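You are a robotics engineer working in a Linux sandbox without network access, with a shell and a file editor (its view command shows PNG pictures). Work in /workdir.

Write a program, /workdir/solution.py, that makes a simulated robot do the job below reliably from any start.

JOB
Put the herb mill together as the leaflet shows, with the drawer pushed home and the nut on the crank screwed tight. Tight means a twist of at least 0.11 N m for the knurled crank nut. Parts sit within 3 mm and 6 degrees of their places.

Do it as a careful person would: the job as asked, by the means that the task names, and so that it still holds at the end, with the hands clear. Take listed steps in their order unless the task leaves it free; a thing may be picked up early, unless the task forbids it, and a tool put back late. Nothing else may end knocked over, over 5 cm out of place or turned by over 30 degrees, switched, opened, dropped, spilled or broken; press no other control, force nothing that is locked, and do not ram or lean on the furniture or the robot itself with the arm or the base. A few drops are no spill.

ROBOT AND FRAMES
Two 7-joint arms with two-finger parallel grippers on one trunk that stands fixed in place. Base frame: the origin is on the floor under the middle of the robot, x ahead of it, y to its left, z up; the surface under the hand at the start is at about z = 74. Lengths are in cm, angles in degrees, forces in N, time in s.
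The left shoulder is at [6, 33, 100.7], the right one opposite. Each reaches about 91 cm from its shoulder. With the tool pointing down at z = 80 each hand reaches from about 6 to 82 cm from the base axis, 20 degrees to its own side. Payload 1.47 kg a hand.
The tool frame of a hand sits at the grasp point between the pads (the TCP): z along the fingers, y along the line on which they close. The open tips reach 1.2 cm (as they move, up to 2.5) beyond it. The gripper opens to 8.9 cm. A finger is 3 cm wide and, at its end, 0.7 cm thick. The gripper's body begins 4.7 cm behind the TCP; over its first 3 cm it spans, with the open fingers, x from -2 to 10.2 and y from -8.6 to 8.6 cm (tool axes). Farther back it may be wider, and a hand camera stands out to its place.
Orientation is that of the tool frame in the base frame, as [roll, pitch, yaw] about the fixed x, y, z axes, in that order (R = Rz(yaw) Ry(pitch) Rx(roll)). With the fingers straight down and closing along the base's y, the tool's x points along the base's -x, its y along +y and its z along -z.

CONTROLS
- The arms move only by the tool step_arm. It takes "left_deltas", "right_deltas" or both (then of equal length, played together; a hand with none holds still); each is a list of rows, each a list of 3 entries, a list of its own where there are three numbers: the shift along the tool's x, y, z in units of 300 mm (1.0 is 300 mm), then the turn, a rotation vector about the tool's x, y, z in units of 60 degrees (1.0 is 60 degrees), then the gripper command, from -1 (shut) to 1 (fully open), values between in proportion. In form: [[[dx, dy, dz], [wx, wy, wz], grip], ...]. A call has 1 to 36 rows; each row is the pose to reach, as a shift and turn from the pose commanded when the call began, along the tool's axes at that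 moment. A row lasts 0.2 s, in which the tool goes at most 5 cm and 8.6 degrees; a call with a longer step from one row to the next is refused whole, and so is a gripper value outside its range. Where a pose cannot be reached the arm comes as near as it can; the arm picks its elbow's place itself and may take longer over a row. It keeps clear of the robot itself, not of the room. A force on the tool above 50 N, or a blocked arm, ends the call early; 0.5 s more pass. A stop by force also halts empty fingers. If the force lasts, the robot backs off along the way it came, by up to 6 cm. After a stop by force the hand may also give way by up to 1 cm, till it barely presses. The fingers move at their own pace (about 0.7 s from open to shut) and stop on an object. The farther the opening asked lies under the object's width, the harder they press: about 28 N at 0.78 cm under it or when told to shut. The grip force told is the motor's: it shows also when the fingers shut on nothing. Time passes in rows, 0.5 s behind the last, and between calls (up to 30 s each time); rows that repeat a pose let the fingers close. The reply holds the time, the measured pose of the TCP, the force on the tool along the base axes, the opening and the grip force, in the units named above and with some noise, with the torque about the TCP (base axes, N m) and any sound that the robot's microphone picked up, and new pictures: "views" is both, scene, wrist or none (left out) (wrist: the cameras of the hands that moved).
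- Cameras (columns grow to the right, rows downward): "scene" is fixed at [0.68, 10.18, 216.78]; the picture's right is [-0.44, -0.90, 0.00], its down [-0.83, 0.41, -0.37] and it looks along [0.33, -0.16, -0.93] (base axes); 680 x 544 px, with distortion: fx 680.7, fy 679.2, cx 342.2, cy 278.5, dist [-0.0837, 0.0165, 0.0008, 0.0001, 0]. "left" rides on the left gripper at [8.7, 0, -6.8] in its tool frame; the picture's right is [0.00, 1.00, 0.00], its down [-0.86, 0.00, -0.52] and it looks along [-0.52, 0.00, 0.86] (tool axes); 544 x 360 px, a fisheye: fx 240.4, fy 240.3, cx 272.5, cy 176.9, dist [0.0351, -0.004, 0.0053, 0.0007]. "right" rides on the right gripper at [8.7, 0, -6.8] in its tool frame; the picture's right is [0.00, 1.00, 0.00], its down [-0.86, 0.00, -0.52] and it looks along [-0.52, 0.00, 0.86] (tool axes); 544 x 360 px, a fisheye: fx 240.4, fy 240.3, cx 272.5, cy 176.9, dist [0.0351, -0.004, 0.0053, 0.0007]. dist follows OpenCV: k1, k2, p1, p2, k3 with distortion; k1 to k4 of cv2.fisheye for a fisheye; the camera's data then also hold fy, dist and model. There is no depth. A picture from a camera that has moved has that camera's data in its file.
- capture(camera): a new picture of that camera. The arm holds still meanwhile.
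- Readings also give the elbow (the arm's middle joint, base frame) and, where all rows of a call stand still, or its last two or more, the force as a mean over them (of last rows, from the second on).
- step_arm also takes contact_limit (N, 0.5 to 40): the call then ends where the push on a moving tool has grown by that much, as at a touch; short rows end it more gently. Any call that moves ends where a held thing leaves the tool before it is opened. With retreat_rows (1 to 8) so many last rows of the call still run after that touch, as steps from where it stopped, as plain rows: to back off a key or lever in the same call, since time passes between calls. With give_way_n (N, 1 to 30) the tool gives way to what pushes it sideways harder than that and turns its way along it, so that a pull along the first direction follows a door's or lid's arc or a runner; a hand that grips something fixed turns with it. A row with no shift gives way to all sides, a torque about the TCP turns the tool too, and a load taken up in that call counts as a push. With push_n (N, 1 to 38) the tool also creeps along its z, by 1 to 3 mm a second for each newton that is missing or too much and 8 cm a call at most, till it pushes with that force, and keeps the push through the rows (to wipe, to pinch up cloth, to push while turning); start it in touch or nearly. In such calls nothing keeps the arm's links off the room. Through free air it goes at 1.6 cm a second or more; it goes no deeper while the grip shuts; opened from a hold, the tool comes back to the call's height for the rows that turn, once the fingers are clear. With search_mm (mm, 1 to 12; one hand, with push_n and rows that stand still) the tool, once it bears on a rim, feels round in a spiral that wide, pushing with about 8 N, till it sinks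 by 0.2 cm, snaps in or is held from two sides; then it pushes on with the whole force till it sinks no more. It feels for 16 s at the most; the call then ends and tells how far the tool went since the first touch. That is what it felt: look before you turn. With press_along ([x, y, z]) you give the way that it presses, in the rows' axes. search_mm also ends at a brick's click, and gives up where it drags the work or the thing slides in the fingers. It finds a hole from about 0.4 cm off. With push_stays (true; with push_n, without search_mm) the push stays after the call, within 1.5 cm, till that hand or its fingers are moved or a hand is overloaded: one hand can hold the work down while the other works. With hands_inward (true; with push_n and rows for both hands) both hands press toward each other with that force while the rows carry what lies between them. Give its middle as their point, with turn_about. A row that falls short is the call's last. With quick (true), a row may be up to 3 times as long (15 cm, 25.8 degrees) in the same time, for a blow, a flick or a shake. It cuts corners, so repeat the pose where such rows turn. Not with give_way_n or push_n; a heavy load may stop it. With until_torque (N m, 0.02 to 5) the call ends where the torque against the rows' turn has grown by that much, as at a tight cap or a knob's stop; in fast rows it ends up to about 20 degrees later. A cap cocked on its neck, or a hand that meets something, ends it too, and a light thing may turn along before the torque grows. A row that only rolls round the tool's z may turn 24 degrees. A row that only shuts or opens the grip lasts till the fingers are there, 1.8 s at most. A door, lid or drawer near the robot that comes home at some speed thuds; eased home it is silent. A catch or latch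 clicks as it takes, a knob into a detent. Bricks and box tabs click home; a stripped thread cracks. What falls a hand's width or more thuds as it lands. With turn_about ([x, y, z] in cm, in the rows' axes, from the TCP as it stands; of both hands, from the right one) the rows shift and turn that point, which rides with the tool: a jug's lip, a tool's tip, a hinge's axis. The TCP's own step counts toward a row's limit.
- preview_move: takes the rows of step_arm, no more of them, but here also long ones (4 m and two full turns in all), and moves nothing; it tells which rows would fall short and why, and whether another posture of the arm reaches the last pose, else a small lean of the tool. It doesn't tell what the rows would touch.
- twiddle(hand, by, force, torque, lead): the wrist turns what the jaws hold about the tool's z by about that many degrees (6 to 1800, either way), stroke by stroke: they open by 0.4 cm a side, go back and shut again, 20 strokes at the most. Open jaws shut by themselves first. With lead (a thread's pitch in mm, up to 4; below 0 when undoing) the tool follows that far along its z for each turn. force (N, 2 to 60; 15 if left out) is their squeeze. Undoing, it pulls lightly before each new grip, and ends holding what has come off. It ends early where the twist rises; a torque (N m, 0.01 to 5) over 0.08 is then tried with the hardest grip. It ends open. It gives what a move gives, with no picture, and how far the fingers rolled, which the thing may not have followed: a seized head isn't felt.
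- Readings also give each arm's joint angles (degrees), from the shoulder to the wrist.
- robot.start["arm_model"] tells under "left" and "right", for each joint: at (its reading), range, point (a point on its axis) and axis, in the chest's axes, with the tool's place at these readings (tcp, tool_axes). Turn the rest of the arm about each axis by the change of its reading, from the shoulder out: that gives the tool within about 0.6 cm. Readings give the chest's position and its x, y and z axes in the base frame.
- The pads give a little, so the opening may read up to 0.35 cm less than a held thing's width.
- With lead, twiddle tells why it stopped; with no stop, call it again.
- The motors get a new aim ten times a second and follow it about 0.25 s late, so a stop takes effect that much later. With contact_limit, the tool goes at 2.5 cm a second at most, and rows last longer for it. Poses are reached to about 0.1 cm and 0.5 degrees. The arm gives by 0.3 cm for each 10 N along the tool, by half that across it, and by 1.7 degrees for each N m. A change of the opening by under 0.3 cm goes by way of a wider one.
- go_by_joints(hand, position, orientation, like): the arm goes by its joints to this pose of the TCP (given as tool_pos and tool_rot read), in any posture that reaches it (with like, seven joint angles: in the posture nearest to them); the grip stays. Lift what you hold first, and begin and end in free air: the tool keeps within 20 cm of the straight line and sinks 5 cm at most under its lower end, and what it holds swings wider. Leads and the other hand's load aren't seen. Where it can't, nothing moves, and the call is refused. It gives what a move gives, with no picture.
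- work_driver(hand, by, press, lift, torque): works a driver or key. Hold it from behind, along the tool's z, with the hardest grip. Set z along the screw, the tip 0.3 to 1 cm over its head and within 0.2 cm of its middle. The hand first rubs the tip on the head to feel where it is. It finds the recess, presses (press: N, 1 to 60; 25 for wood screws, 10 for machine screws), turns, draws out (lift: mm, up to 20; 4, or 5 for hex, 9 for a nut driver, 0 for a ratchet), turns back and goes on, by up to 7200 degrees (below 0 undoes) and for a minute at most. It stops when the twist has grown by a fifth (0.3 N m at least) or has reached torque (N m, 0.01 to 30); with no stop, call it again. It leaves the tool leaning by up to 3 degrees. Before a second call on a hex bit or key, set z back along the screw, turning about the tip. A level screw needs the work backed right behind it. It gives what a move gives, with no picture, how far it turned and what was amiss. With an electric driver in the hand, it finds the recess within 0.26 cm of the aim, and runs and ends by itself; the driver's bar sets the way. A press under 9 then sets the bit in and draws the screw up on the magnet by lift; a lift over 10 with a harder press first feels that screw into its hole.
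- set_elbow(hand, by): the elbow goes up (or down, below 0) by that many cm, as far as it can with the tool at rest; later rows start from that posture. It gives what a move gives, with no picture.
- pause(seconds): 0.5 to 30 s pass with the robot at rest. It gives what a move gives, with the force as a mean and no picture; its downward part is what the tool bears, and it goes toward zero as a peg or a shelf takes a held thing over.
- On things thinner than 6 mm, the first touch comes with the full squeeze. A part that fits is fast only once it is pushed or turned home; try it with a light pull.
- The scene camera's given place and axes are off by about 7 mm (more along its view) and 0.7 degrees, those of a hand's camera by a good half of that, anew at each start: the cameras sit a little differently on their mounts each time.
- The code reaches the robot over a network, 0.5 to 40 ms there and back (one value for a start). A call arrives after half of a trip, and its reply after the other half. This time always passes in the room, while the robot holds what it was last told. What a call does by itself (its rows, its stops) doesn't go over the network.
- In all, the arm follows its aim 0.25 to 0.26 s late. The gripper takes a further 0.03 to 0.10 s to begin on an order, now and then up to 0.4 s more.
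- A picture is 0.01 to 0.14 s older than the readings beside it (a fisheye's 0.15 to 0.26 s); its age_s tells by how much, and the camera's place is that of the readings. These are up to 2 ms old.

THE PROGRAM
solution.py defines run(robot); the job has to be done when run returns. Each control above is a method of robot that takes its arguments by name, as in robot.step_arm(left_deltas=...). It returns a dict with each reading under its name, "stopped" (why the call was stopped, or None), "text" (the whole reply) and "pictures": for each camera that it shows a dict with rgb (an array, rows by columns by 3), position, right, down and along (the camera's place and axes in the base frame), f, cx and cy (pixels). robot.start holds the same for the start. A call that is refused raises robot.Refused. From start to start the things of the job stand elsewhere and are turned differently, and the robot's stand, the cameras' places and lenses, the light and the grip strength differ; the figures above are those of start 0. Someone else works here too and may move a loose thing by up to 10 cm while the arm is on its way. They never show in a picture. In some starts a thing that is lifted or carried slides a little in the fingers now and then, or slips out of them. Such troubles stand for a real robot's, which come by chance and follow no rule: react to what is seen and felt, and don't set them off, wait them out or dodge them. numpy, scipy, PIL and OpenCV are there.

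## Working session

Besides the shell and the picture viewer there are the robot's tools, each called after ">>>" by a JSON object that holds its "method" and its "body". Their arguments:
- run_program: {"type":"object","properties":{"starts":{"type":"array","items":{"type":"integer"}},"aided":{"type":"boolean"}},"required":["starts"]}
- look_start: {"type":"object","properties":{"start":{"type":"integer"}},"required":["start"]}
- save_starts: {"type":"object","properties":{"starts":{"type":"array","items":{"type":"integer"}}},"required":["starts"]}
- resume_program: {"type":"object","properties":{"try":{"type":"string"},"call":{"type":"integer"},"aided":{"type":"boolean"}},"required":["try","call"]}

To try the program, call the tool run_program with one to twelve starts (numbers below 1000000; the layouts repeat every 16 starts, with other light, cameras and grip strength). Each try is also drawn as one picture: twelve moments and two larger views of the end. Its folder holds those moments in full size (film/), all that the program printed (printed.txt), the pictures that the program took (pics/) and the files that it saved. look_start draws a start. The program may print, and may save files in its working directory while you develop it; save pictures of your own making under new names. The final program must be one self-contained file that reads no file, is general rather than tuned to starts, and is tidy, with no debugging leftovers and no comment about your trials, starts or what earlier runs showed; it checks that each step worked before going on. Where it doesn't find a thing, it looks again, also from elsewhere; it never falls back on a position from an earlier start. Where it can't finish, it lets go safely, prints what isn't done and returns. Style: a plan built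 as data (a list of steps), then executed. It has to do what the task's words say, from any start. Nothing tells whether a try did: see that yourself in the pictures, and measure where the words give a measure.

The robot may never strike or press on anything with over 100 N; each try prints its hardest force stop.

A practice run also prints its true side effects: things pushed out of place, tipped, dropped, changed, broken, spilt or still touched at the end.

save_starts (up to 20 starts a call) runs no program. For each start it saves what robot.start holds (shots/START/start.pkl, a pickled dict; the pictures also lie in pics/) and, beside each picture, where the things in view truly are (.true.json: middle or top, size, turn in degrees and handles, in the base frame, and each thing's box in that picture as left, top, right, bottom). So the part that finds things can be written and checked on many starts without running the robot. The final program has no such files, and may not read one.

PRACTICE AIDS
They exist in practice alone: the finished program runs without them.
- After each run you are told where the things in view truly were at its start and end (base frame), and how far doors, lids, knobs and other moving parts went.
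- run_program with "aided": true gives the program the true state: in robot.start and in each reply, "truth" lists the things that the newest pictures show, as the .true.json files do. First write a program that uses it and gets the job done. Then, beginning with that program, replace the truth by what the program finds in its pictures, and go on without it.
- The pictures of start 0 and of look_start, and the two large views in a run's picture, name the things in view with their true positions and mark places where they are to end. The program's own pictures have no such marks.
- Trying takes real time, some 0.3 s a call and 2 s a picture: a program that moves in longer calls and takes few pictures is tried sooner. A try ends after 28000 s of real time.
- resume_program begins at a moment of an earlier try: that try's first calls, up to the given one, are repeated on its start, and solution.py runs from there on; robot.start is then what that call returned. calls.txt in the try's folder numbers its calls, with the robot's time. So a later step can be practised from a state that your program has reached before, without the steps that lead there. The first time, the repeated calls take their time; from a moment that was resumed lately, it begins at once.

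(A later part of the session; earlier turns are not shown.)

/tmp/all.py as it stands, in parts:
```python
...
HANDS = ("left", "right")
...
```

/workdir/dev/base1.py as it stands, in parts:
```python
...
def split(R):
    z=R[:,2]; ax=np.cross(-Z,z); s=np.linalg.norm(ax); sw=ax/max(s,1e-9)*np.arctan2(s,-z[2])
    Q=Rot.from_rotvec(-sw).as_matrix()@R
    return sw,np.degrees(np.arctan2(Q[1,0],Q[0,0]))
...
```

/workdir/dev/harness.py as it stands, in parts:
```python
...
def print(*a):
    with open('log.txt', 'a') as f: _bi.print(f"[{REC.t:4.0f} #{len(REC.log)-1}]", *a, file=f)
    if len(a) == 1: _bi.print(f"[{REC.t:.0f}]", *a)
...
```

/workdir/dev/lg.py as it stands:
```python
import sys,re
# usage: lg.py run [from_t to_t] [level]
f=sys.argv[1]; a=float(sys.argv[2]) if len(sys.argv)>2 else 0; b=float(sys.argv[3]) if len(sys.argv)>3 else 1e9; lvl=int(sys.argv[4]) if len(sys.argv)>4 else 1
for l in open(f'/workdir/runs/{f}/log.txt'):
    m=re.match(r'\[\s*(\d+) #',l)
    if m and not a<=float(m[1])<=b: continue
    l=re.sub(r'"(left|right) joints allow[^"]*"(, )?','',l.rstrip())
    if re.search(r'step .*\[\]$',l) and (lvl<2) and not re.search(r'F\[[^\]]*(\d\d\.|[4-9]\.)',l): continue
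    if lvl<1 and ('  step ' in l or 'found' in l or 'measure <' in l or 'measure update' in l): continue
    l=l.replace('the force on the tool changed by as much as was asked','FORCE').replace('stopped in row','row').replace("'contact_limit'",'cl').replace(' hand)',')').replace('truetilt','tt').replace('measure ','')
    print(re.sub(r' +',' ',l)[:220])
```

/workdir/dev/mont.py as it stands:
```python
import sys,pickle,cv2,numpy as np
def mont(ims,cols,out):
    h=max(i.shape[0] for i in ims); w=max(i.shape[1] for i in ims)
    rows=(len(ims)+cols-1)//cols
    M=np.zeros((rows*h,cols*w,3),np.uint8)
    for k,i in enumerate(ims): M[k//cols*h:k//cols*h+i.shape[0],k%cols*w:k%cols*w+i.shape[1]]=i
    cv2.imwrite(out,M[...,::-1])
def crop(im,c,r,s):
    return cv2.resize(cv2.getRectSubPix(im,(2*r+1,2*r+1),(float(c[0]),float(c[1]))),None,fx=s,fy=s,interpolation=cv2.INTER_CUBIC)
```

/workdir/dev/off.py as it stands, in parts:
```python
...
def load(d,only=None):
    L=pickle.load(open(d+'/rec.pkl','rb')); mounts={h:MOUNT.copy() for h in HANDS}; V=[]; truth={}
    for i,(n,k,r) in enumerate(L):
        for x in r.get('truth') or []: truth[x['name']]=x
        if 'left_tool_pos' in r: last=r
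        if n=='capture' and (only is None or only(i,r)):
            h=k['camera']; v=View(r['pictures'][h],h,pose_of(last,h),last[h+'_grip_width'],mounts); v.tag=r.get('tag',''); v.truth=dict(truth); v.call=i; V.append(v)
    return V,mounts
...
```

```bash
cd /workdir/dev && cat > slips.py <<'E'
from off import *
for d in sorted(glob.glob(f'/workdir/runs/{sys.argv[1]}*')):
    L=pickle.load(open(d+'/rec.pkl','rb')); print(d[-12:]); last=L[0][2]; t0={}; truth={}
    for i,(n,k,r) in enumerate(L):
        if 'left_tool_pos' not in r: continue
        for h in HANDS:
            f,w=r[h+'_gripper_force'],r[h+'_grip_width']
            if f>10 and w>.4 and h not in t0: t0[h]=(r['time'],np.array(r[h+'_tool_pos']),w,f,i)
            elif h in t0 and not(f>10 and w>.4):
                a=t0.pop(h)
                lost=w<.4 or 'left the tool' in str(r['stopped'])
                if r['time']-a[0]>3 or lost: print(f"  #{a[4]}-{i} {h[0]} w{a[2]} f{a[3]} held {r['time']-a[0]:.1f}s from {a[1]} to {np.array(r[h+'_tool_pos'])} {r.get('tag')}",'LOST '+str(r['stopped'])+' rows '+str(len(k.get(h+'_deltas',[])))+str([l for l in r['text'].split(chr(10)) if 'heard' in l or 'stopped in' in l])[:70] if lost else '')
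E
python3 slips.py 016 | cut -c1-260
```

```text
016_start101
  #67-74 l w5.58 f27.8 held 12.9s from [68.53 51.08 78.45] to [45.5  12.24 79.92] slide_drawer_in/release 
  #93-96 l w4.6 f27.8 held 7.2s from [74.11  8.98 77.26] to [49.75 29.84 77.23] set_aside/put_down/release 
  #127-148 l w4.55 f27.4 held 20.4s from [51.85 36.29 77.33] to [52.71 10.61 86.37] mount/release 
  #161-169 l w1.19 f28.4 held 11.4s from [73.36 35.23 86.03] to [52.77 10.75 92.03] mount/release 
  #183-188 r w5.91 f28.0 held 8.4s from [ 68.42 -15.23  80.15] to [52.86 10.74 89.62] mount/release 
  #202-205 l w2.58 f27.7 held 7.2s from [71.59  0.71 77.81] to [43.3  -9.67 77.79] set_aside/put_down/release 
  #217-227 r w2.58 f28.1 held 14.6s from [ 43.48 -10.03  77.78] to [52.86 10.73 92.98] mount/release 
  #239-242 l w2.35 f27.5 held 5.9s from [47.63 -0.84 78.01] to [39.36 -8.7  77.99] set_aside/put_down/release 
  #255-262 r w2.21 f27.3 held 11.5s from [ 33.05 -12.49  76.68] to [52.79 10.69 94.47] mount/release 
  #273-282 r w2.76 f28.0 held 16.4s from [ 71.1  -29.31  77.88] to [52.79 10.81 96.53] start_nut/release 
  #292-294 r w2.8 f27.5 held 3.1s from [52.77 10.68 96.49] to [52.73 10.68 96.4 ] tighten_nut/run_nut_down/stroke 
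  #308-310 r w2.78 f27.7 held 3.1s from [52.76 10.74 96.19] to [52.81 10.71 96.16] tighten_nut/run_nut_down/stroke 
  #312-314 r w2.77 f27.8 held 3.2s from [52.72 10.71 96.23] to [52.81 10.76 96.17] tighten_nut/run_nut_down/stroke 
  #324-326 r w2.76 f28.0 held 3.1s from [52.71 10.75 95.97] to [52.68 10.7  95.94] tighten_nut/run_nut_down/stroke 
  #344-346 r w2.77 f28.2 held 14.8s from [52.74 10.78 95.73] to [52.66 10.8  95.75] tighten_nut/run_nut_down 
  #358-360 r w2.83 f27.7 held 6.0s from [52.75 10.69 95.71] to [52.73 10.68 95.7 ] turn_crank/leave_nut 
016_start103
  #45-48 l w2.18 f28.0 held 7.1s from [62.17  2.79 76.75] to [ 36.6  -10.59  76.74] set_aside/put_down/release 
  #58-61 l w4.58 f27.7 held 6.2s from [54.02 16.51 77.22] to [44.22 30.25 77.22] set_aside/put_down/release 
  #121-128 l w5.61 f27.8 held 14.5s from [65.74 54.79 78.48] to [56.36  0.1  79.88] slide_drawer_in/release 
  #147-158 l w4.59 f27.7 held 12.5s from [44.26 30.32 77.23] to [57.54  7.48 86.24] mount/release 
  #171-177 l w1.18 f28.1 held 9.9s from [66.37 36.75 86.09] to [57.61  7.58 92.11] mount/release 
  #192-200 r w5.92 f27.9 held 10.9s from [ 67.16 -18.87  80.07] to [57.53  7.44 89.51] mount/release 
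  #211-212 l w2.54 f27.4 held 2.6s from [77.6   3.97 78.19] to [66.25 -7.35 82.71] fetch/set_aside/put_down LOST stopped in row 10 (left hand): the held thing left the tool; the commanded pose is now the measured one rows 19['stopped in row 10 (left hand): the
  #236-239 r w2.53 f27.4 held 6.9s from [73.88 -1.64 78.09] to [50.09 -9.54 78.09] set_aside/put_down/release 
  #251-262 l w2.62 f27.9 held 15.2s from [50.82 -9.66 77.84] to [57.65  7.46 93.03] mount/release 
  #275-289 r w2.2 f27.6 held 16.6s from [ 36.68 -10.73  76.7 ] to [57.55  7.56 94.46] mount/release 
016_start106
  #44-47 l w5.92 f27.9 held 7.3s from [61.85  2.68 79.28] to [32.46 -8.71 79.27] set_aside/put_down/release 
  #81-90 l w5.61 f27.6 held 15.7s from [61.21 49.84 78.56] to [52.47  3.36 80.79] slide_drawer_in/release 
  #108-109 l w4.62 f28.4 held 5.1s from [59.83 34.97 77.96] to [44.73 38.09 79.43] fetch/set_aside/put_down LOST stopped in row 21 (left hand): the held thing left the tool; the commanded pose is now the measured one rows 21['stopped in row 21 (left hand): the
  #135-136 l w4.52 f27.3 held 2.5s from [45.98 37.65 77.29] to [49.88 21.95 88.  ] mount/present LOST stopped in row 10 (left hand): the held thing left the tool; the commanded pose is now the measured one rows 15['stopped in row 10 (left hand): the held thing
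  #161-167 l w4.52 f27.7 held 7.8s from [47.   33.49 77.24] to [52.87 10.99 86.53] mount/release 
  #180-181 l w1.2 f27.8 held 2.0s from [67.6  33.77 85.99] to [62.02 24.92 90.74] mount/present LOST stopped in row 8 (left hand): the held thing left the tool; the commanded pose is now the measured one rows 15['stopped in row 8 (left hand): the held thing le
016_start107
  #66-75 l w5.6 f22.0 held 13.4s from [55.58 31.85 78.47] to [50.72 -2.99 79.9 ] slide_drawer_in/release 
  #95-98 r w4.53 f21.8 held 5.9s from [48.29  8.43 77.71] to [38.    7.98 77.23] set_aside/put_down/release 
  #112-117 l w4.62 f21.6 held 7.6s from [38.19  8.12 77.25] to [57.63 -5.73 86.23] mount/release 
  #127-137 l w1.2 f22.0 held 12.9s from [62.71 17.24 86.  ] to [57.66 -5.58 92.02] mount/release 
  #151-159 r w6.02 f21.8 held 10.0s from [ 40.14 -21.64  79.21] to [57.5  -5.89 89.43] mount/release 
  #171-179 r w2.55 f21.3 held 13.2s from [ 62.63 -38.1   78.56] to [57.66 -5.72 92.96] mount/release 
  #190-191 r w2.23 f21.7 held 2.5s from [ 33.02 -31.25  76.89] to [ 37.65 -40.76  79.13] fetch/set_aside/put_down LOST stopped in row 9 (right hand): the held thing left the tool; the commanded pose is now the measured one rows 9['stopped in row 9 (right hand)
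  #216-219 r w2.22 f22.0 held 6.1s from [ 34.   -35.44  76.91] to [ 37.47 -43.23  76.89] set_aside/put_down/release 
  #231-236 r w2.2 f21.9 held 10.2s from [ 37.26 -43.12  76.6 ] to [57.69 -5.78 94.42] mount/release 
  #249-250 r w2.75 f21.8 held 3.5s from [ 56.16 -36.91  77.85] to [ 57.31 -10.7   98.53] start_nut/present LOST stopped in row 15 (right hand): the held thing left the tool; the commanded pose is now the measured one rows 18['heard: thud', 'stopped in row 15 (
  #277-278 r w2.78 f22.0 held 2.2s from [ 57.73 -21.35  77.85] to [ 57.7  -18.03  91.51] start_nut/present LOST stopped in row 8 (right hand): the held thing left the tool; the commanded pose is now the measured one rows 23['stopped in row 8 (right hand): the 
  #303-312 r w2.77 f22.3 held 16.8s from [ 58.46 -20.86  77.91] to [57.76 -5.73 96.57] start_nut/release 
  #324-326 r w2.75 f22.3 held 3.1s from [57.65 -5.79 96.45] to [57.64 -5.74 96.41] tighten_nut/run_nut_down/stroke 
  #336-338 r w2.75 f21.8 held 3.1s from [57.71 -5.74 96.2 ] to [57.71 -5.71 96.17] tighten_nut/run_nut_down/stroke 
  #340-342 r w2.8 f21.9 held 4.8s from [57.69 -5.76 96.11] to [57.64 -5.72 96.14] tighten_nut/run_nut_down/stroke 
  #356-358 r w2.76 f21.9 held 3.1s from [57.68 -5.75 95.95] to [57.7  -5.71 95.89] tighten_nut/run_nut_down/stroke 
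  #360-362 r w2.81 f21.6 held 3.1s from [57.72 -5.71 95.88] to [57.71 -5.77 95.82] tighten_nut/run_nut_down/stroke 
  #368-370 r w2.74 f21.7 held 3.2s from [57.67 -5.71 95.72] to [57.7  -5.72 95.66] tighten_nut/run_nut_down/stroke 
  #372-374 r w2.81 f22.0 held 3.1s from [57.66 -5.76 95.72] to [57.63 -5.72 95.67] tighten_nut/run_nut_down/stroke 
  #376-378 r w2.77 f21.7 held 14.0s from [57.67 -5.74 95.7 ] to [57.58 -5.8  95.7 ] tighten_nut/run_nut_down 
  #389-391 r w2.8 f21.8 held 6.0s from [57.63 -5.79 95.7 ] to [57.69 -5.81 95.72] turn_crank/leave_nut 
  #398-400 r w2.76 f21.5 held 3.1s from [57.68 -5.86 95.71] to [57.65 -5.85 95.71] turn_crank/leave_nut 
016_start109
  #63-66 l w2.21 f28.0 held 6.9s from [49.99  9.5  76.62] to [44.67 36.5  76.63] set_aside/put_down/release 
  #98-99 l w5.6 f27.6 held 1.9s from [64.04 54.   78.43] to [60.84 44.64 83.03] slide_drawer_in/present LOST stopped in row 7 (left hand): the held thing left the tool; the commanded pose is now the measured one rows 19['stopped in row 7 (left hand): the held 
  #125-126 l w5.6 f27.6 held 4.4s from [63.11 52.86 78.52] to [50.8  18.42 80.87] slide_drawer_in/present LOST None rows 19[]
016_start110
  #44-47 l w5.58 f27.6 held 6.9s from [51.58 18.07 77.67] to [42.64 39.05 77.69] set_aside/put_down/release 
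  #60-63 r w2.18 f28.1 held 8.1s from [51.72  7.56 76.64] to [ 46.68 -15.76  76.65] set_aside/put_down/release 
  #96-104 l w5.59 f27.9 held 12.9s from [42.61 39.03 77.67] to [59.8   7.53 80.01] slide_drawer_in/release 
  #123-127 l w4.57 f27.3 held 8.9s from [79.63 29.42 77.1 ] to [55.56 63.37 77.1 ] set_aside/put_down/release 
  #140-161 l w4.56 f27.5 held 23.3s from [56.09 63.65 77.27] to [52.98 10.54 86.24] mount/release 
  #174-180 l w1.22 f27.7 held 9.5s from [68.66 33.14 86.09] to [53.02 10.49 92.08] mount/release 
  #213-221 r w5.97 f28.1 held 10.7s from [ 67.57 -17.83  80.1 ] to [52.87 10.45 89.49] mount/release 
  #233-236 r w2.59 f27.9 held 7.8s from [ 76.05 -23.32  78.25] to [43.83 -5.92 78.  ] set_aside/put_down/release 
  #247-257 r w2.61 f28.0 held 14.2s from [44.77 -5.93 77.84] to [53.01 10.54 93.04] mount/release 
  #271-279 r w2.2 f27.8 held 11.8s from [ 46.69 -15.63  76.63] to [52.92 10.56 94.37] mount/release 
  #289-299 r w2.8 f28.1 held 16.5s from [ 56.54 -24.82  77.88] to [52.94 10.3  96.57] start_nut/release 
  #313-315 r w2.75 f27.9 held 4.5s from [52.9  10.35 96.43] to [52.91 10.31 96.48] tighten_nut/run_nut_down/stroke 
  #317-319 r w2.76 f27.5 held 3.9s from [52.9  10.26 96.48] to [52.91 10.26 96.48] tighten_nut/run_nut_down/stroke 
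  #321-323 r w2.78 f28.2 held 3.1s from [52.94 10.34 96.48] to [52.87 10.38 96.32] tighten_nut/run_nut_down/stroke 
  #325-327 r w2.78 f28.2 held 3.2s from [52.9  10.29 96.34] to [52.84 10.2  96.31] tighten_nut/run_nut_down/stroke 
  #337-339 r w2.74 f27.8 held 3.2s from [52.87 10.33 96.17] to [52.86 10.27 96.12] tighten_nut/run_nut_down/stroke 
  #341-343 r w2.8 f27.5 held 3.1s from [52.85 10.27 96.1 ] to [52.82 10.31 96.08] tighten_nut/run_nut_down/stroke 
  #353-355 r w2.77 f27.7 held 3.5s from [52.93 10.27 95.93] to [52.85 10.36 95.91] tighten_nut/run_nut_down/stroke 
  #361-363 r w2.77 f27.4 held 16.7s from [52.89 10.29 95.84] to [52.82 10.52 95.83] tighten_nut/run_nut_down 
/016_start97
  #68-76 l w5.6 f27.8 held 12.3s from [63.53 31.25 78.46] to [55.9   4.41 79.92] slide_drawer_in/release 
  #95-99 l w4.51 f27.4 held 7.6s from [76.17 27.2  78.02] to [62.59 46.43 77.2 ] set_aside/put_down/release 
  #108-114 l w4.52 f27.8 held 9.5s from [63.33 45.9  77.2 ] to [61.47 -0.45 86.21] mount/release 
  #127-135 l w1.2 f27.9 held 10.5s from [69.64 15.85 86.07] to [61.58 -0.36 92.05] mount/release 
  #146-160 r w5.92 f27.5 held 15.2s from [ 53.51 -15.21  79.34] to [61.41 -0.61 89.55] mount/release 
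  #173-176 r w2.56 f28.0 held 7.5s from [ 76.87 -32.1   78.01] to [ 44.64 -49.81  77.98] set_aside/put_down/release 
  #188-199 r w2.56 f27.8 held 16.8s from [ 45.16 -49.35  77.8 ] to [61.42 -0.57 92.98] mount/release 
  #212-215 r w2.43 f28.1 held 8.2s from [ 76.22 -17.3   77.83] to [39.51  7.3  77.83] set_aside/put_down/release 
  #231-236 r w2.21 f28.2 held 8.8s from [43.94  1.35 76.69] to [61.37 -0.37 94.47] mount/release 
  #249-265 r w2.75 f28.2 held 22.5s from [ 72.27 -45.27  77.83] to [61.41 -0.2  96.49] start_nut/release 
  #306-308 r w2.79 f28.2 held 3.1s from [61.42 -0.27 96.16] to [61.49 -0.2  95.94] tighten_nut/run_nut_down/stroke 
  #322-324 r w2.76 f27.4 held 3.1s from [61.35 -0.26 95.8 ] to [61.53 -0.23 95.8 ] tighten_nut/run_nut_down/stroke 
  #330-332 r w2.77 f28.0 held 16.6s from [61.52 -0.31 95.84] to [61.1  -0.16 95.74] tighten_nut/run_nut_down 
  #344-346 r w2.77 f27.8 held 5.8s from [61.27 -0.45 95.7 ] to [61.34 -0.35 95.69] turn_crank/leave_nut 
  #354-356 r w2.76 f28.3 held 3.7s from [61.31 -0.47 95.7 ] to [61.32 -0.45 95.63] turn_crank/leave_nut 
/016_start98
  #46-49 r w2.4 f27.7 held 6.8s from [47.98  9.48 77.97] to [ 40.72 -18.23  77.98] set_aside/put_down/release 
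  #83-86 l w5.64 f27.6 held 7.0s from [51.62 37.36 78.53] to [32.59 11.43 77.7 ] set_aside/put_down/release 
  #96-111 r w5.58 f28.0 held 20.2s from [32.71 11.45 77.69] to [60.45  1.94 79.9 ] slide_drawer_in/release 
  #131-155 l w4.52 f27.9 held 23.2s from [70.47 20.28 77.23] to [52.85  2.6  86.18] mount/release 
  #166-173 l w1.19 f28.1 held 9.8s from [59.12 22.58 86.03] to [53.06  2.63 92.05] mount/release 
  #187-195 r w5.96 f28.2 held 10.8s from [ 62.62 -31.94  80.04] to [53.18  2.55 89.46] mount/release 
  #206-216 r w2.57 f27.8 held 14.1s from [ 69.07 -14.9   77.82] to [53.12  2.54 93.04] mount/release 
  #229-237 r w2.2 f27.7 held 11.9s from [ 34.46 -21.92  76.71] to [53.    2.52 94.48] mount/release 
  #250-269 r w2.75 f27.6 held 24.2s from [ 37.07 -31.22  77.03] to [53.35  2.5  96.48] start_nut/release 
  #287-289 r w2.8 f27.9 held 4.7s from [53.16  2.39 96.45] to [53.19  2.33 96.52] tighten_nut/run_nut_down/stroke 
  #291-293 r w2.75 f28.1 held 3.1s from [53.18  2.31 96.31] to [53.14  2.39 96.3 ] tighten_nut/run_nut_down/stroke 
  #303-305 r w2.76 f28.3 held 3.2s from [53.22  2.44 96.27] to [53.17  2.38 96.2 ] tighten_nut/run_nut_down/stroke 
  #315-317 r w2.77 f27.8 held 3.3s from [53.19  2.41 96.04] to [53.14  2.39 95.96] tighten_nut/run_nut_down/stroke 
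  #327-329 r w2.77 f28.0 held 3.1s from [53.22  2.43 95.74] to [53.18  2.41 95.83] tighten_nut/run_nut_down/stroke 
  #331-333 r w2.81 f28.2 held 3.1s from [53.17  2.42 95.79] to [53.28  2.45 95.75] tighten_nut/run_nut_down/stroke 
  #335-337 r w2.78 f28.0 held 16.4s from [53.11  2.46 95.76] to [52.96  2.54 95.77] tighten_nut/run_nut_down 
```

```bash
cd /workdir/dev && python3 lg.py 016_start109 60 520 1 | grep -v "found \(hopper\|cover\|nut\|spindle\)" | cut -c1-200 | head -110
```

```text
[ 80 #33] body [71.32 13.5 74. ] -150.7 err [-0.08 -0. 0. 0.34] tt 0
[ 80 #33] found drawer 0.74 [65.16 53.87 74.8 ] tilt 0 err [-0.04 0.07 -0. 0.08] tt 0
[ 80 #33] found crank 0.74 [48.53 11.65 74. ] tilt 0 err [-0.06 -0. -0. -0.05] tt 0
[ 80 #33] found ring burr 0.60 [63.45 32.99 75.08] tilt 5 err [-0.05 -0.01 0.48 41.08] tt 7
[ 80 #33] STEP slide_drawer_in real 198
[ 109 #35] update crank 0.80 [48.54 11.67 74. ] yaw 23.1 tilt 0.0 moved [ 0. 0.01 -0. ] err [-0.06 0.01 -0. 0.09] tt 0
[ 109 #35] <genexpr> ring burr 0.57 [63.47 33.16 74.89] yaw -3.7 tilt 3.7 moved [ 0.02 0.17 -0.2 ] err [-0.03 0.16 0.29 38.32] tt 7
[ 109 #35] <genexpr> nut 0.71 [52.38 -9.44 73.94] yaw 0.0 tilt 3.3 moved [-0.03 -0.1 -0.06] err [-0.02 -0.14 -0.06 0. ] tt 0
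[ 109 #35] STEP set_aside crank real 226
[ 114 #37] update crank 0.03 [48.6 11.56 74. ] yaw 24.0 tilt 0.0 moved [ 0.06 -0.1 -0. ] err [-1.57 2.08 -0. 45.98] tt 0
[ 114 #37] slide the drawer into the body: the crank is no longer where it was
[ 114 #37] STEP recover real 235
[ 114 #37] STEP survey real 235
[ 132 #50] found drawer 0.73 [65.17 53.83 74.8 ] tilt 0 err [-0.03 0.03 0. 0.1 ] tt 0
[ 132 #50] found crank 0.75 [50.11 9.54 74. ] tilt 0 err [-0.06 0.06 0. 0.43] tt 0
[ 132 #50] found ring burr 0.61 [63.44 32.98 75.11] tilt 5 err [-0.06 -0.02 0.51 41.61] tt 7
[ 132 #50] STEP slide_drawer_in real 295
[ 167 #52] go_b glance/look/park {'hand': 'right'} r [ 55.99 -44.03 103. ] F[-0.6, 0.4, 1.0] w8.9 []
[ 170 #54] update crank 0.82 [50.1 9.51 74. ] yaw -21.4 tilt 0.0 moved [-0. -0.04 -0. ] err [-0.06 0.02 0. 0.6 ] tt 0
[ 170 #54] <genexpr> body 0.81 [71.5 13.57 73.96] yaw -150.8 tilt 1.0 moved [ 0.18 0.07 -0.04] err [ 0.1 0.07 -0.04 0.23] tt 0
[ 170 #54] <genexpr> ring burr 0.55 [63.43 33.05 74.99] yaw -4.8 tilt 4.4 moved [-0.01 0.06 -0.12] err [-0.07 0.05 0.39 37.2 ] tt 7
[ 170 #54] <genexpr> nut 0.85 [52.38 -9.37 74.01] yaw 0.0 tilt 2.4 moved [-0.05 -0.06 0.01] err [-0.02 -0.07 0.01 -0. ] tt 0
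[ 170 #54] STEP set_aside crank real 332
[ 174 #56] update crank 0.79 [50.04 9.49 74. ] yaw -21.7 tilt 0.0 moved [-0.06 -0.02 -0. ] err [-0.13 0. 0. 0.3 ] tt 0
[ 181 #63] PICK crank False left lean 0 twist 6 w 2.21 goal [44.52 36.5 74. ] [17.6, 24.3, 10.5, 122.0, -7.7, 34.2, 11.9] err [-0.15 0.07 -0.05 -0.7 ] tt 0
[ 187 #65] step make_room/set_aside/put_down {cl: 3} l [44.74 36.45 76.62] F[0.3, 0.1, 0.8] w2.21 ['row 9 (left): FORCE']
[ 189 #67] DRAW left [71.32 13.5 74. ] -> [56. 6. 74.]
[ 204 #70] step slide_drawer_in/make_room/draw_body {} l [62.74 10.41 84.72] F[20.2, 10.6, 10.5] w5.97 []
[ 205 #71] step slide_drawer_in/make_room/draw_body {} l [63.45 10.13 83.9 ] F[3.9, 2.1, 6.1] w6.07 []
[ 206 #72] step slide_drawer_in/make_room/draw_body {} l [63.41 10.25 83.79] F[2.8, 2.3, 4.3] w6.04 []
[ 236 #86] study_body body 0.74 [57.74 6.32 74. ] yaw -149.0 tilt 0.0 moved [1.74 0.32 0. ] err [-0.06 0.02 0. 0.03] tt 0
[ 236 #86] body [57.74 6.32 74. ] -149.0 err [-0.06 0.02 0. 0.03] tt 0
[ 245 #89] update drawer 0.78 [65.12 53.8 74.8 ] yaw -104.9 tilt 0.0 moved [-0.05 -0.02 -0. ] err [-0.08 0. -0. 0.1 ] tt 0
[ 245 #89] <genexpr> spindle 0.73 [73.42 37.81 75.11] yaw 95.0 tilt 0.7 moved [-0.04 -0.11 0.11] err [-0.08 -0.09 0.11 2.99] tt 0
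[ 245 #89] <genexpr> ring burr 0.78 [63.35 32.45 74.65] yaw 0.7 tilt 7.9 moved [-0.09 -0.53 -0.46] err [-0.15 -0.55 0.05 42.71] tt 7
[ 248 #91] update drawer 0.69 [65.13 53.73 74.8 ] yaw -104.9 tilt 0.0 moved [ 0.02 -0.07 -0. ] err [-0.07 -0.07 -0. 0.06] tt 0
[ 256 #98] PICK drawer True left lean 0 twist -35 w 5.6 goal [56.56 8.28 76.2 ] [-15.2, 40.8, -5.8, 89.8, 4.6, 49.6, -37.4] err [-0.01 0.01 -0.04 0.2 ] tt 0
[ 258 #99] step slide_drawer_in/present {} l [60.84 44.64 83.03] F[0.8, -2.4, 0.5] w0.0 ['row 7 (left): the held thing left the tool']
[ 258 #99] slide the drawer into the body: the drawer slipped out of the fingers
[ 258 #99] STEP recover real 486
[ 258 #99] STEP survey real 486
[ 274 #112] found drawer 0.77 [64.27 52.51 74.8 ] tilt 0 err [-0.03 0.01 -0. 0.09] tt 0
[ 274 #112] found crank 0.69 [44.88 36.52 74. ] tilt 0 err [-0.02 0.02 -0. -0.18] tt 0
[ 274 #112] found ring burr 0.59 [63.47 32.95 75.11] tilt 6 err [-0.03 -0.05 0.51 47.22] tt 7
[ 274 #112] STEP slide_drawer_in real 557
[ 304 #114] go_b glance/look/park {'hand': 'right'} r [ 55.98 -43.99 103.05] F[0.7, -1.1, 0.4] w8.9 []
[ 309 #116] update drawer 0.76 [64.22 52.44 74.8 ] yaw -109.6 tilt 0.0 moved [-0.06 -0.07 -0. ] err [-0.08 -0.06 -0. 0.37] tt 0
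[ 309 #116] <genexpr> spindle 0.74 [73.48 37.78 75.13] yaw 94.6 tilt 0.8 moved [-0.03 -0.16 0.13] err [-0.02 -0.12 0.13 2.62] tt 0
[ 309 #116] <genexpr> ring burr 0.71 [63.39 32.47 74.67] yaw 5.2 tilt 7.4 moved [-0.08 -0.47 -0.44] err [-0.11 -0.53 0.07 47.21] tt 7
[ 312 #118] update drawer 0.74 [64.2 52.42 74.8 ] yaw -109.8 tilt 0.0 moved [-0.01 -0.01 -0. ] err [-0.1 -0.08 -0. 0.17] tt 0
[ 320 #125] PICK drawer True left lean 0 twist -39 w 5.6 goal [56.56 8.28 76.2 ] [-5.0, 39.8, -17.2, 93.5, 14.3, 49.0, -47.6] err [-0.06 0.06 0.05 0.3 ] tt 0
[ 324 #126] step slide_drawer_in/present {} l [50.8 18.42 80.87] F[-4.1, 2.0, 15.6] w0.39 []
[ 324 #126] slide the drawer into the body: the drawer slipped out of the fingers
[ 324 #126] STEP recover real 612
[ 324 #126] STEP survey real 612
[ 332 #128] step recover/survey/tour {} l [ 44.27 42.05 100.81] F[-0.1, 0.2, 0.7] w8.87 r [ 44.26 -41.93 100.72] F[0.0, -0.8, 0.2] w8.9 ['heard: thud']
[ 342 #139] found drawer 0.77 [60.27 48.14 74.8 ] tilt 0 err [-0.03 0.14 0. -0.38] tt 3
[ 342 #139] found crank 0.71 [44.85 36.53 74. ] tilt 0 err [-0.05 0.03 -0. -0.14] tt 0
[ 342 #139] found ring burr 0.62 [63.23 32.85 75.11] tilt 5 err [-0.07 -0.05 0.51 48.3 ] tt 6
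[ 342 #139] STEP slide_drawer_in real 687
[ 374 #141] go_b glance/look/park {'hand': 'right'} r [ 56.01 -44.02 102.96] F[0.2, 0.4, 0.4] w8.9 []
[ 379 #143] update drawer 0.70 [60.25 47.99 74.8 ] yaw -149.2 tilt 0.0 moved [-0.02 -0.15 0. ] err [-0.05 -0.01 0. -0.18] tt 3
[ 379 #143] <genexpr> spindle 0.76 [73.21 37.8 75.1 ] yaw 98.4 tilt 0.6 moved [ 0. -0.12 0.1 ] err [ 0.01 -0.1 0.1 5.45] tt 0
[ 379 #143] <genexpr> crank 0.77 [44.85 36.43 74.14] yaw 0.8 tilt 0.7 moved [-0.01 -0.1 0.14] err [-0.05 -0.07 0.14 0.82] tt 0
[ 379 #143] <genexpr> ring burr 0.70 [63.28 32.51 74.76] yaw 11.2 tilt 7.0 moved [ 0.04 -0.34 -0.35] err [-0.02 -0.39 0.16 52.21] tt 6
[ 383 #145] update drawer 0.45 [60.21 48.03 74.8 ] yaw -149.2 tilt 0.0 moved [-0.03 0.04 0. ] err [-0.09 0.03 0. -0.17] tt 3
[ 383 #145] slide the drawer into the body: the drawer is no longer where it was
[ 383 #145] STEP recover real 736
[ 383 #145] STEP survey real 736
[ 388 #147] go_b recover/survey/park {'hand': 'left'} l [ 55.97 44.07 103. ] F[-0.2, 0.0, -0.1] w8.03 []
[ 401 #159] found drawer 0.78 [60.25 48.12 74.8 ] tilt 0 err [-0.05 0.12 0. -0.38] tt 3
[ 401 #159] found crank 0.70 [44.86 36.5 74. ] tilt 0 err [-0.04 -0. 0. -0.01] tt 0
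[ 401 #159] found ring burr 0.61 [63.24 32.84 75.1 ] tilt 5 err [-0.06 -0.06 0.5 42.33] tt 6
[ 401 #159] STEP slide_drawer_in real 807
[ 436 #161] go_b glance/look/park {'hand': 'right'} r [ 56.01 -44.02 103.01] F[-0.4, -0.2, -0.9] w8.9 []
[ 440 #163] update drawer 0.70 [60.25 47.99 74.8 ] yaw -149.1 tilt 0.0 moved [-0.01 -0.14 0. ] err [-0.05 -0.01 0. -0.13] tt 3
[ 440 #163] <genexpr> spindle 0.72 [73.15 37.86 75.28] yaw 97.2 tilt 1.0 moved [-0.04 -0.04 0.28] err [-0.05 -0.04 0.28 4.24] tt 0
[ 440 #163] <genexpr> crank 0.77 [44.81 36.43 74.12] yaw 0.8 tilt 0.6 moved [-0.04 -0.07 0.12] err [-0.09 -0.07 0.12 0.76] tt 0
[ 440 #163] <genexpr> ring burr 0.71 [63.2 32.42 74.66] yaw -3.6 tilt 7.3 moved [-0.04 -0.42 -0.44] err [-0.1 -0.48 0.06 37.41] tt 6
[ 445 #165] update drawer 0.45 [60.18 48.05 74.8 ] yaw -149.1 tilt 0.0 moved [-0.07 0.07 0. ] err [-0.12 0.05 0. -0.14] tt 3
[ 445 #165] slide the drawer into the body: the drawer is no longer where it was
[ 445 #165] STEP recover real 856
[ 445 #165] STEP survey real 856
[ 461 #178] found drawer 0.76 [60.26 48.1 74.8 ] tilt 0 err [-0.04 0.1 0. -0.4 ] tt 3
[ 461 #178] found crank 0.71 [44.89 36.49 74. ] tilt 0 err [-0.01 -0.01 0. -0.25] tt 0
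[ 461 #178] found ring burr 0.62 [63.28 32.84 75.08] tilt 5 err [-0.02 -0.06 0.48 41.87] tt 6
[ 461 #178] STEP slide_drawer_in real 924
[ 496 #180] go_b glance/look/park {'hand': 'right'} r [ 55.97 -44.01 102.98] F[-0.3, 0.1, -0.3] w8.9 []
[ 500 #182] update drawer 0.70 [60.25 48.05 74.8 ] yaw -149.1 tilt 0.0 moved [-0.02 -0.05 0. ] err [-0.05 0.05 0. -0.1 ] tt 3
[ 500 #182] <genexpr> spindle 0.74 [73.19 37.9 75.15] yaw 98.4 tilt 0.7 moved [-0.02 0.01 0.15] err [-0.01 0. 0.15 5.44] tt 0
[ 500 #182] <genexpr> crank 0.77 [44.84 36.48 74.13] yaw 0.7 tilt 0.5 moved [-0.04 -0.01 0.13] err [-0.06 -0.02 0.13 0.74] tt 0
[ 500 #182] <genexpr> ring burr 0.71 [63.24 32.41 74.58] yaw -1.2 tilt 8.0 moved [-0.04 -0.42 -0.49] err [-0.06 -0.49 -0.02 39.8 ] tt 6
[ 505 #184] update drawer 0.41 [60.19 48.04 74.8 ] yaw -149.2 tilt 0.0 moved [-0.06 -0.01 0. ] err [-0.11 0.04 0. -0.23] tt 3
[ 505 #184] slide the drawer into the body: the drawer is no longer where it was
[ 505 #184] Not done: slide the drawer into the body; push the drawer home; seat the ring burr in the notches; set the spindle through the ring; put the hopper on; put the cover on; put the crank on t
[ 510 #186] go_b clear_hands/park {'hand': 'left'} l [ 56. 44.03 103.01] F[-0.2, 0.7, 1.2] w7.99 []
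[ 510 #186] end
```

View /workdir/runs/016_start109/film.png

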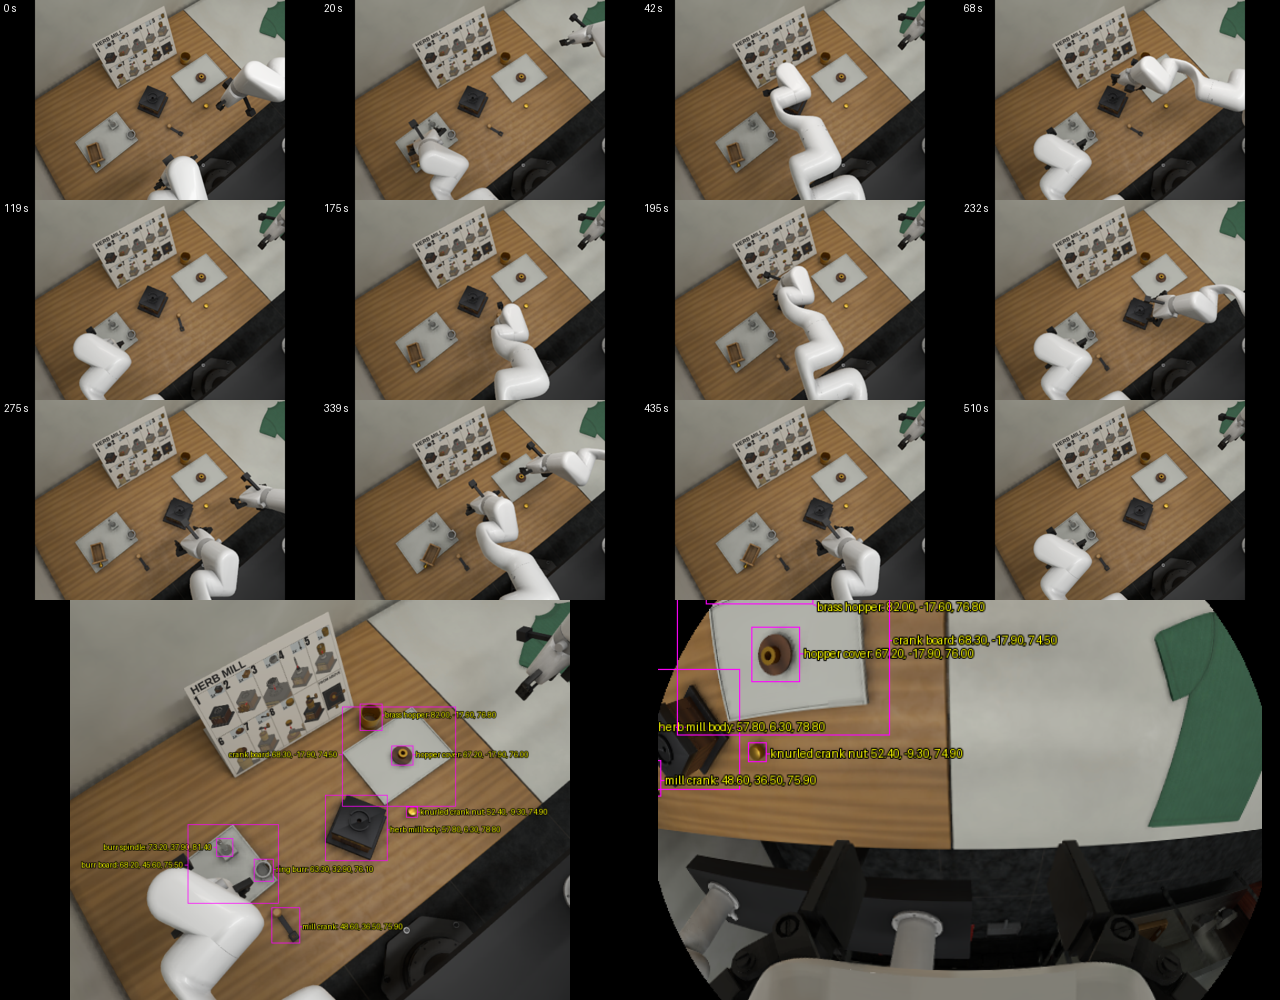

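```bash
cd /workdir/dev && for s in 103 97 98 101 106 107 110; do echo == $s; python3 lg.py 016_start$s 0 2000 1 | grep -A7 "DRAW" | cut -c1-170; done; grep -h "set_e" ../runs/016*/log.txt | cut -c1-200
```

```text
== 103
[ 166 #62] DRAW left [73.07 17.38 74. ] -> [56. 6. 74.]
[ 182 #65] step slide_drawer_in/make_room/draw_body {} l [62.39 10.97 84.65] F[18.7, 12.0, 8.4] w6.24 []
[ 183 #66] step slide_drawer_in/make_room/draw_body {} l [62.09 10.75 84.67] F[20.1, 13.7, 6.2] w6.24 []
[ 184 #67] step slide_drawer_in/make_room/draw_body {} l [62.44 10.84 84.22] F[1.8, -0.2, -0.2] w5.99 ['row 3 (left): the held thing left the tool']
[ 185 #68] step slide_drawer_in/make_room/draw_body {} l [62.52 10.86 83.97] F[2.1, 6.3, 5.3] w6.07 []
[ 215 #82] study_body body 0.37 [57.52 6.99 74. ] yaw -9.9 tilt 0.0 moved [1.52 0.99 0. ] err [-0.08 -0.51 0. 0.05] tt 0
[ 215 #82] slide the drawer into the body: the body does not match what the cameras see
[ 215 #82] STEP recover real 381
== 97
[ 81 #34] DRAW right [69.47 -0.88 74. ] -> [60. 0. 74.]
[ 123 #38] step slide_drawer_in/make_room/draw_body {} r [66.89 -0.12 84.69] F[19.4, -1.9, 4.6] w6.21 []
[ 124 #39] step slide_drawer_in/make_room/draw_body {} r [67.22 -0.07 84.22] F[0.2, 0.4, 0.4] w6.0 ['row 3 (right): the held thing left the tool']
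[ 125 #40] step slide_drawer_in/make_room/draw_body {} r [67.7 0.32 83.83] F[-0.4, -3.7, 5.4] w6.09 []
[ 162 #55] study_body body 0.76 [61.37 -0.5 74. ] yaw -131.1 tilt 0.0 moved [ 1.37 -0.5 0. ] err [-0.03 -0. 0. -0.15] tt 0
[ 162 #55] body [61.37 -0.5 74. ] -131.1 err [-0.03 -0. 0. -0.15] tt 0
[ 170 #57] go_b glance/look/park {'hand': 'right'} r [ 55.98 -44.03 103.04] F[0.2, 0.2, 0.1] w8.91 []
[ 173 #59] update drawer 0.80 [64.6 31.29 74.8 ] yaw -89.0 tilt 0.0 moved [-0.03 -0.03 -0. ] err [-0.1 -0.01 -0. -0. ] tt 0
== 98
[ 136 #50] DRAW left [60.5 0.11 74. ] -> [52. 4. 74.]
[ 153 #54] step slide_drawer_in/make_room/draw_body {} l [59.24 3.25 85.16] F[21.0, -7.0, 9.3] w6.07 []
[ 186 #70] study_body body 0.70 [53.04 2.53 74. ] yaw 83.9 tilt 0.0 moved [ 1.04 -1.47 0. ] err [ 0.04 0.03 0. -0.11] tt 0
[ 186 #70] body [53.04 2.53 74. ] 83.9 err [ 0.04 0.03 0. -0.11] tt 0
[ 194 #72] go_b glance/look/park {'hand': 'right'} r [ 55.99 -44.03 102.99] F[-0.1, 0.3, 0.5] w8.89 []
[ 196 #74] update drawer 0.70 [52.85 37.51 74.8 ] yaw -84.1 tilt 0.0 moved [ 0.01 -0.02 -0. ] err [-0.05 0.01 -0. -0.14] tt 0
[ 196 #74] <genexpr> spindle 0.67 [59.08 22.51 75.12] yaw 94.2 tilt 0.6 moved [ 0.03 -0.04 0.12] err [-0.02 -0.09 0.12 -1.82] tt 0
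[ 196 #74] <genexpr> ring burr 0.69 [70.69 20.15 73.77] yaw 0.7 tilt 0.9 moved [ 0.15 -0.21 -0.23] err [ 0.19 -0.15 -0.23 59.72] tt 0
== 101
[ 84 #35] DRAW left [61.23 14.95 74. ] -> [52. 10. 74.]
[ 114 #38] step slide_drawer_in/make_room/draw_body {} l [57.48 14.04 84.32] F[14.1, 9.9, 9.2] w6.17 []
[ 115 #39] step slide_drawer_in/make_room/draw_body {} l [57.96 14.11 83.87] F[-0.1, -0.4, 0.5] w5.96 ['row 3 (left): the held thing left the tool']
[ 146 #54] study_body body 0.76 [52.8 10.79 74. ] yaw -101.2 tilt 0.0 moved [0.8 0.79 0. ] err [-0. -0.01 0. -0.21] tt 0
[ 146 #54] body [52.8 10.79 74. ] -101.2 err [-0. -0.01 0. -0.21] tt 0
[ 156 #57] update drawer 0.75 [69.48 50.98 74.8 ] yaw -93.5 tilt 0.0 moved [-0.1 -0.03 -0. ] err [-0.12 -0.02 -0. -0.46] tt 0
[ 156 #57] <genexpr> spindle 0.78 [73.21 35.04 74.78] yaw 87.0 tilt 0.7 moved [-0.1 -0.22 -0.22] err [-0.09 -0.26 -0.22 -0.01] tt 0
[ 160 #59] set_ slide_drawer_in/fetch/pick {'hand': 'left', 'by': 10} l [68.34 51.03 83.28] F[-1.0, 0.1, -0.6] w7.96 ['left hand out of reach, approached as far as the ar
== 106
[ 127 #48] DRAW left [58.23 15.91 74. ] -> [52. 10. 74.]
[ 141 #51] step slide_drawer_in/make_room/draw_body {} l [57.14 14.76 84.42] F[13.2, 15.9, 11.3] w6.22 []
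[ 142 #52] step slide_drawer_in/make_room/draw_body {} l [57.31 14.78 84.25] F[0.5, 0.5, 0.0] w7.43 ['row 3 (left): the held thing left the tool']
[ 161 #62] go_b study_body/look/park {'hand': 'left'} l [ 55.96 44.02 102.96] F[0.3, 0.7, 1.0] w8.85 []
[ 174 #68] study_body body 0.75 [52.92 11. 74. ] yaw -3.5 tilt 0.0 moved [0.92 1. 0. ] err [ 0.02 0. 0. -0.52] tt 0
[ 174 #68] body [52.92 11. 74. ] -3.5 err [ 0.02 0. 0. -0.52] tt 0
[ 183 #70] go_b glance/look/park {'hand': 'right'} r [ 56. -44.01 103.01] F[-0.3, -0.1, -0.2] w8.87 []
[ 185 #72] update drawer 0.77 [60.56 48.88 74.8 ] yaw 147.9 tilt 0.0 moved [ 0.02 0.02 -0. ] err [-0.04 0.08 -0. -0.14] tt 0
== 107
[ 77 #32] DRAW right [67.05 -8.09 74. ] -> [56. -6. 74.]
[ 109 #35] step slide_drawer_in/make_room/draw_body {} r [63.23 -9.11 84.62] F[20.9, -5.7, 7.7] w6.01 []
[ 117 #40] go_b study_body/look/park {'hand': 'right'} r [ 55.95 -43.98 103.03] F[0.3, 0.2, 0.5] w6.0 []
[ 137 #48] go_b study_body/look/park {'hand': 'left'} l [ 56. 43.99 103.01] F[-0.6, 1.2, 0.0] w8.88 []
[ 150 #54] study_body body 0.72 [57.67 -5.74 74. ] yaw -111.4 tilt 0.0 moved [1.67 0.26 0. ] err [-0.03 -0.04 0. -0.43] tt 0
[ 150 #54] body [57.67 -5.74 74. ] -111.4 err [-0.03 -0.04 0. -0.43] tt 0
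[ 159 #57] update drawer 0.78 [56.44 31.04 74.8 ] yaw -135.4 tilt 0.0 moved [-0.02 -0.01 -0. ] err [-0.06 0.04 0. -0.42] tt 0
[ 159 #57] <genexpr> spindle 0.75 [62.73 17.18 75.01] yaw 96.6 tilt 0.2 moved [ 0.05 -0.08 0.01] err [ 0.03 -0.02 0.01 -1.41] tt 0
== 110
[ 161 #64] DRAW left [70.65 15.43 74. ] -> [52. 10. 74.]
[ 169 #66] go_b make_room/draw_body/park {'hand': 'right'} r [ 55.96 -44.01 103.03] F[-1.3, -0.6, 0.1] w3.78 []
[ 184 #69] step slide_drawer_in/make_room/draw_body {} l [58.09 12.66 84.59] F[17.7, 5.4, 6.8] w6.28 []
[ 185 #70] step slide_drawer_in/make_room/draw_body {} l [58.69 12.66 83.98] F[0.4, 0.3, -0.5] w5.98 ['row 3 (left): the held thing left the tool']
[ 204 #80] go_b study_body/look/park {'hand': 'left'} l [ 56.02 43.97 103.02] F[0.3, 0.3, -0.3] w8.9 []
[ 218 #86] study_body body 0.75 [52.97 10.51 74. ] yaw 65.7 tilt 0.0 moved [0.97 0.51 0. ] err [-0.03 0.01 0. -0.31] tt 0
[ 218 #86] body [52.97 10.51 74. ] 65.7 err [-0.03 0.01 0. -0.31] tt 0
[ 228 #89] update drawer 0.73 [41.38 39.02 74. ] yaw 90.1 tilt 0.0 moved [-0.14 0.02 -0. ] err [-0.02 -0.08 -0. 0.05] tt 0
```

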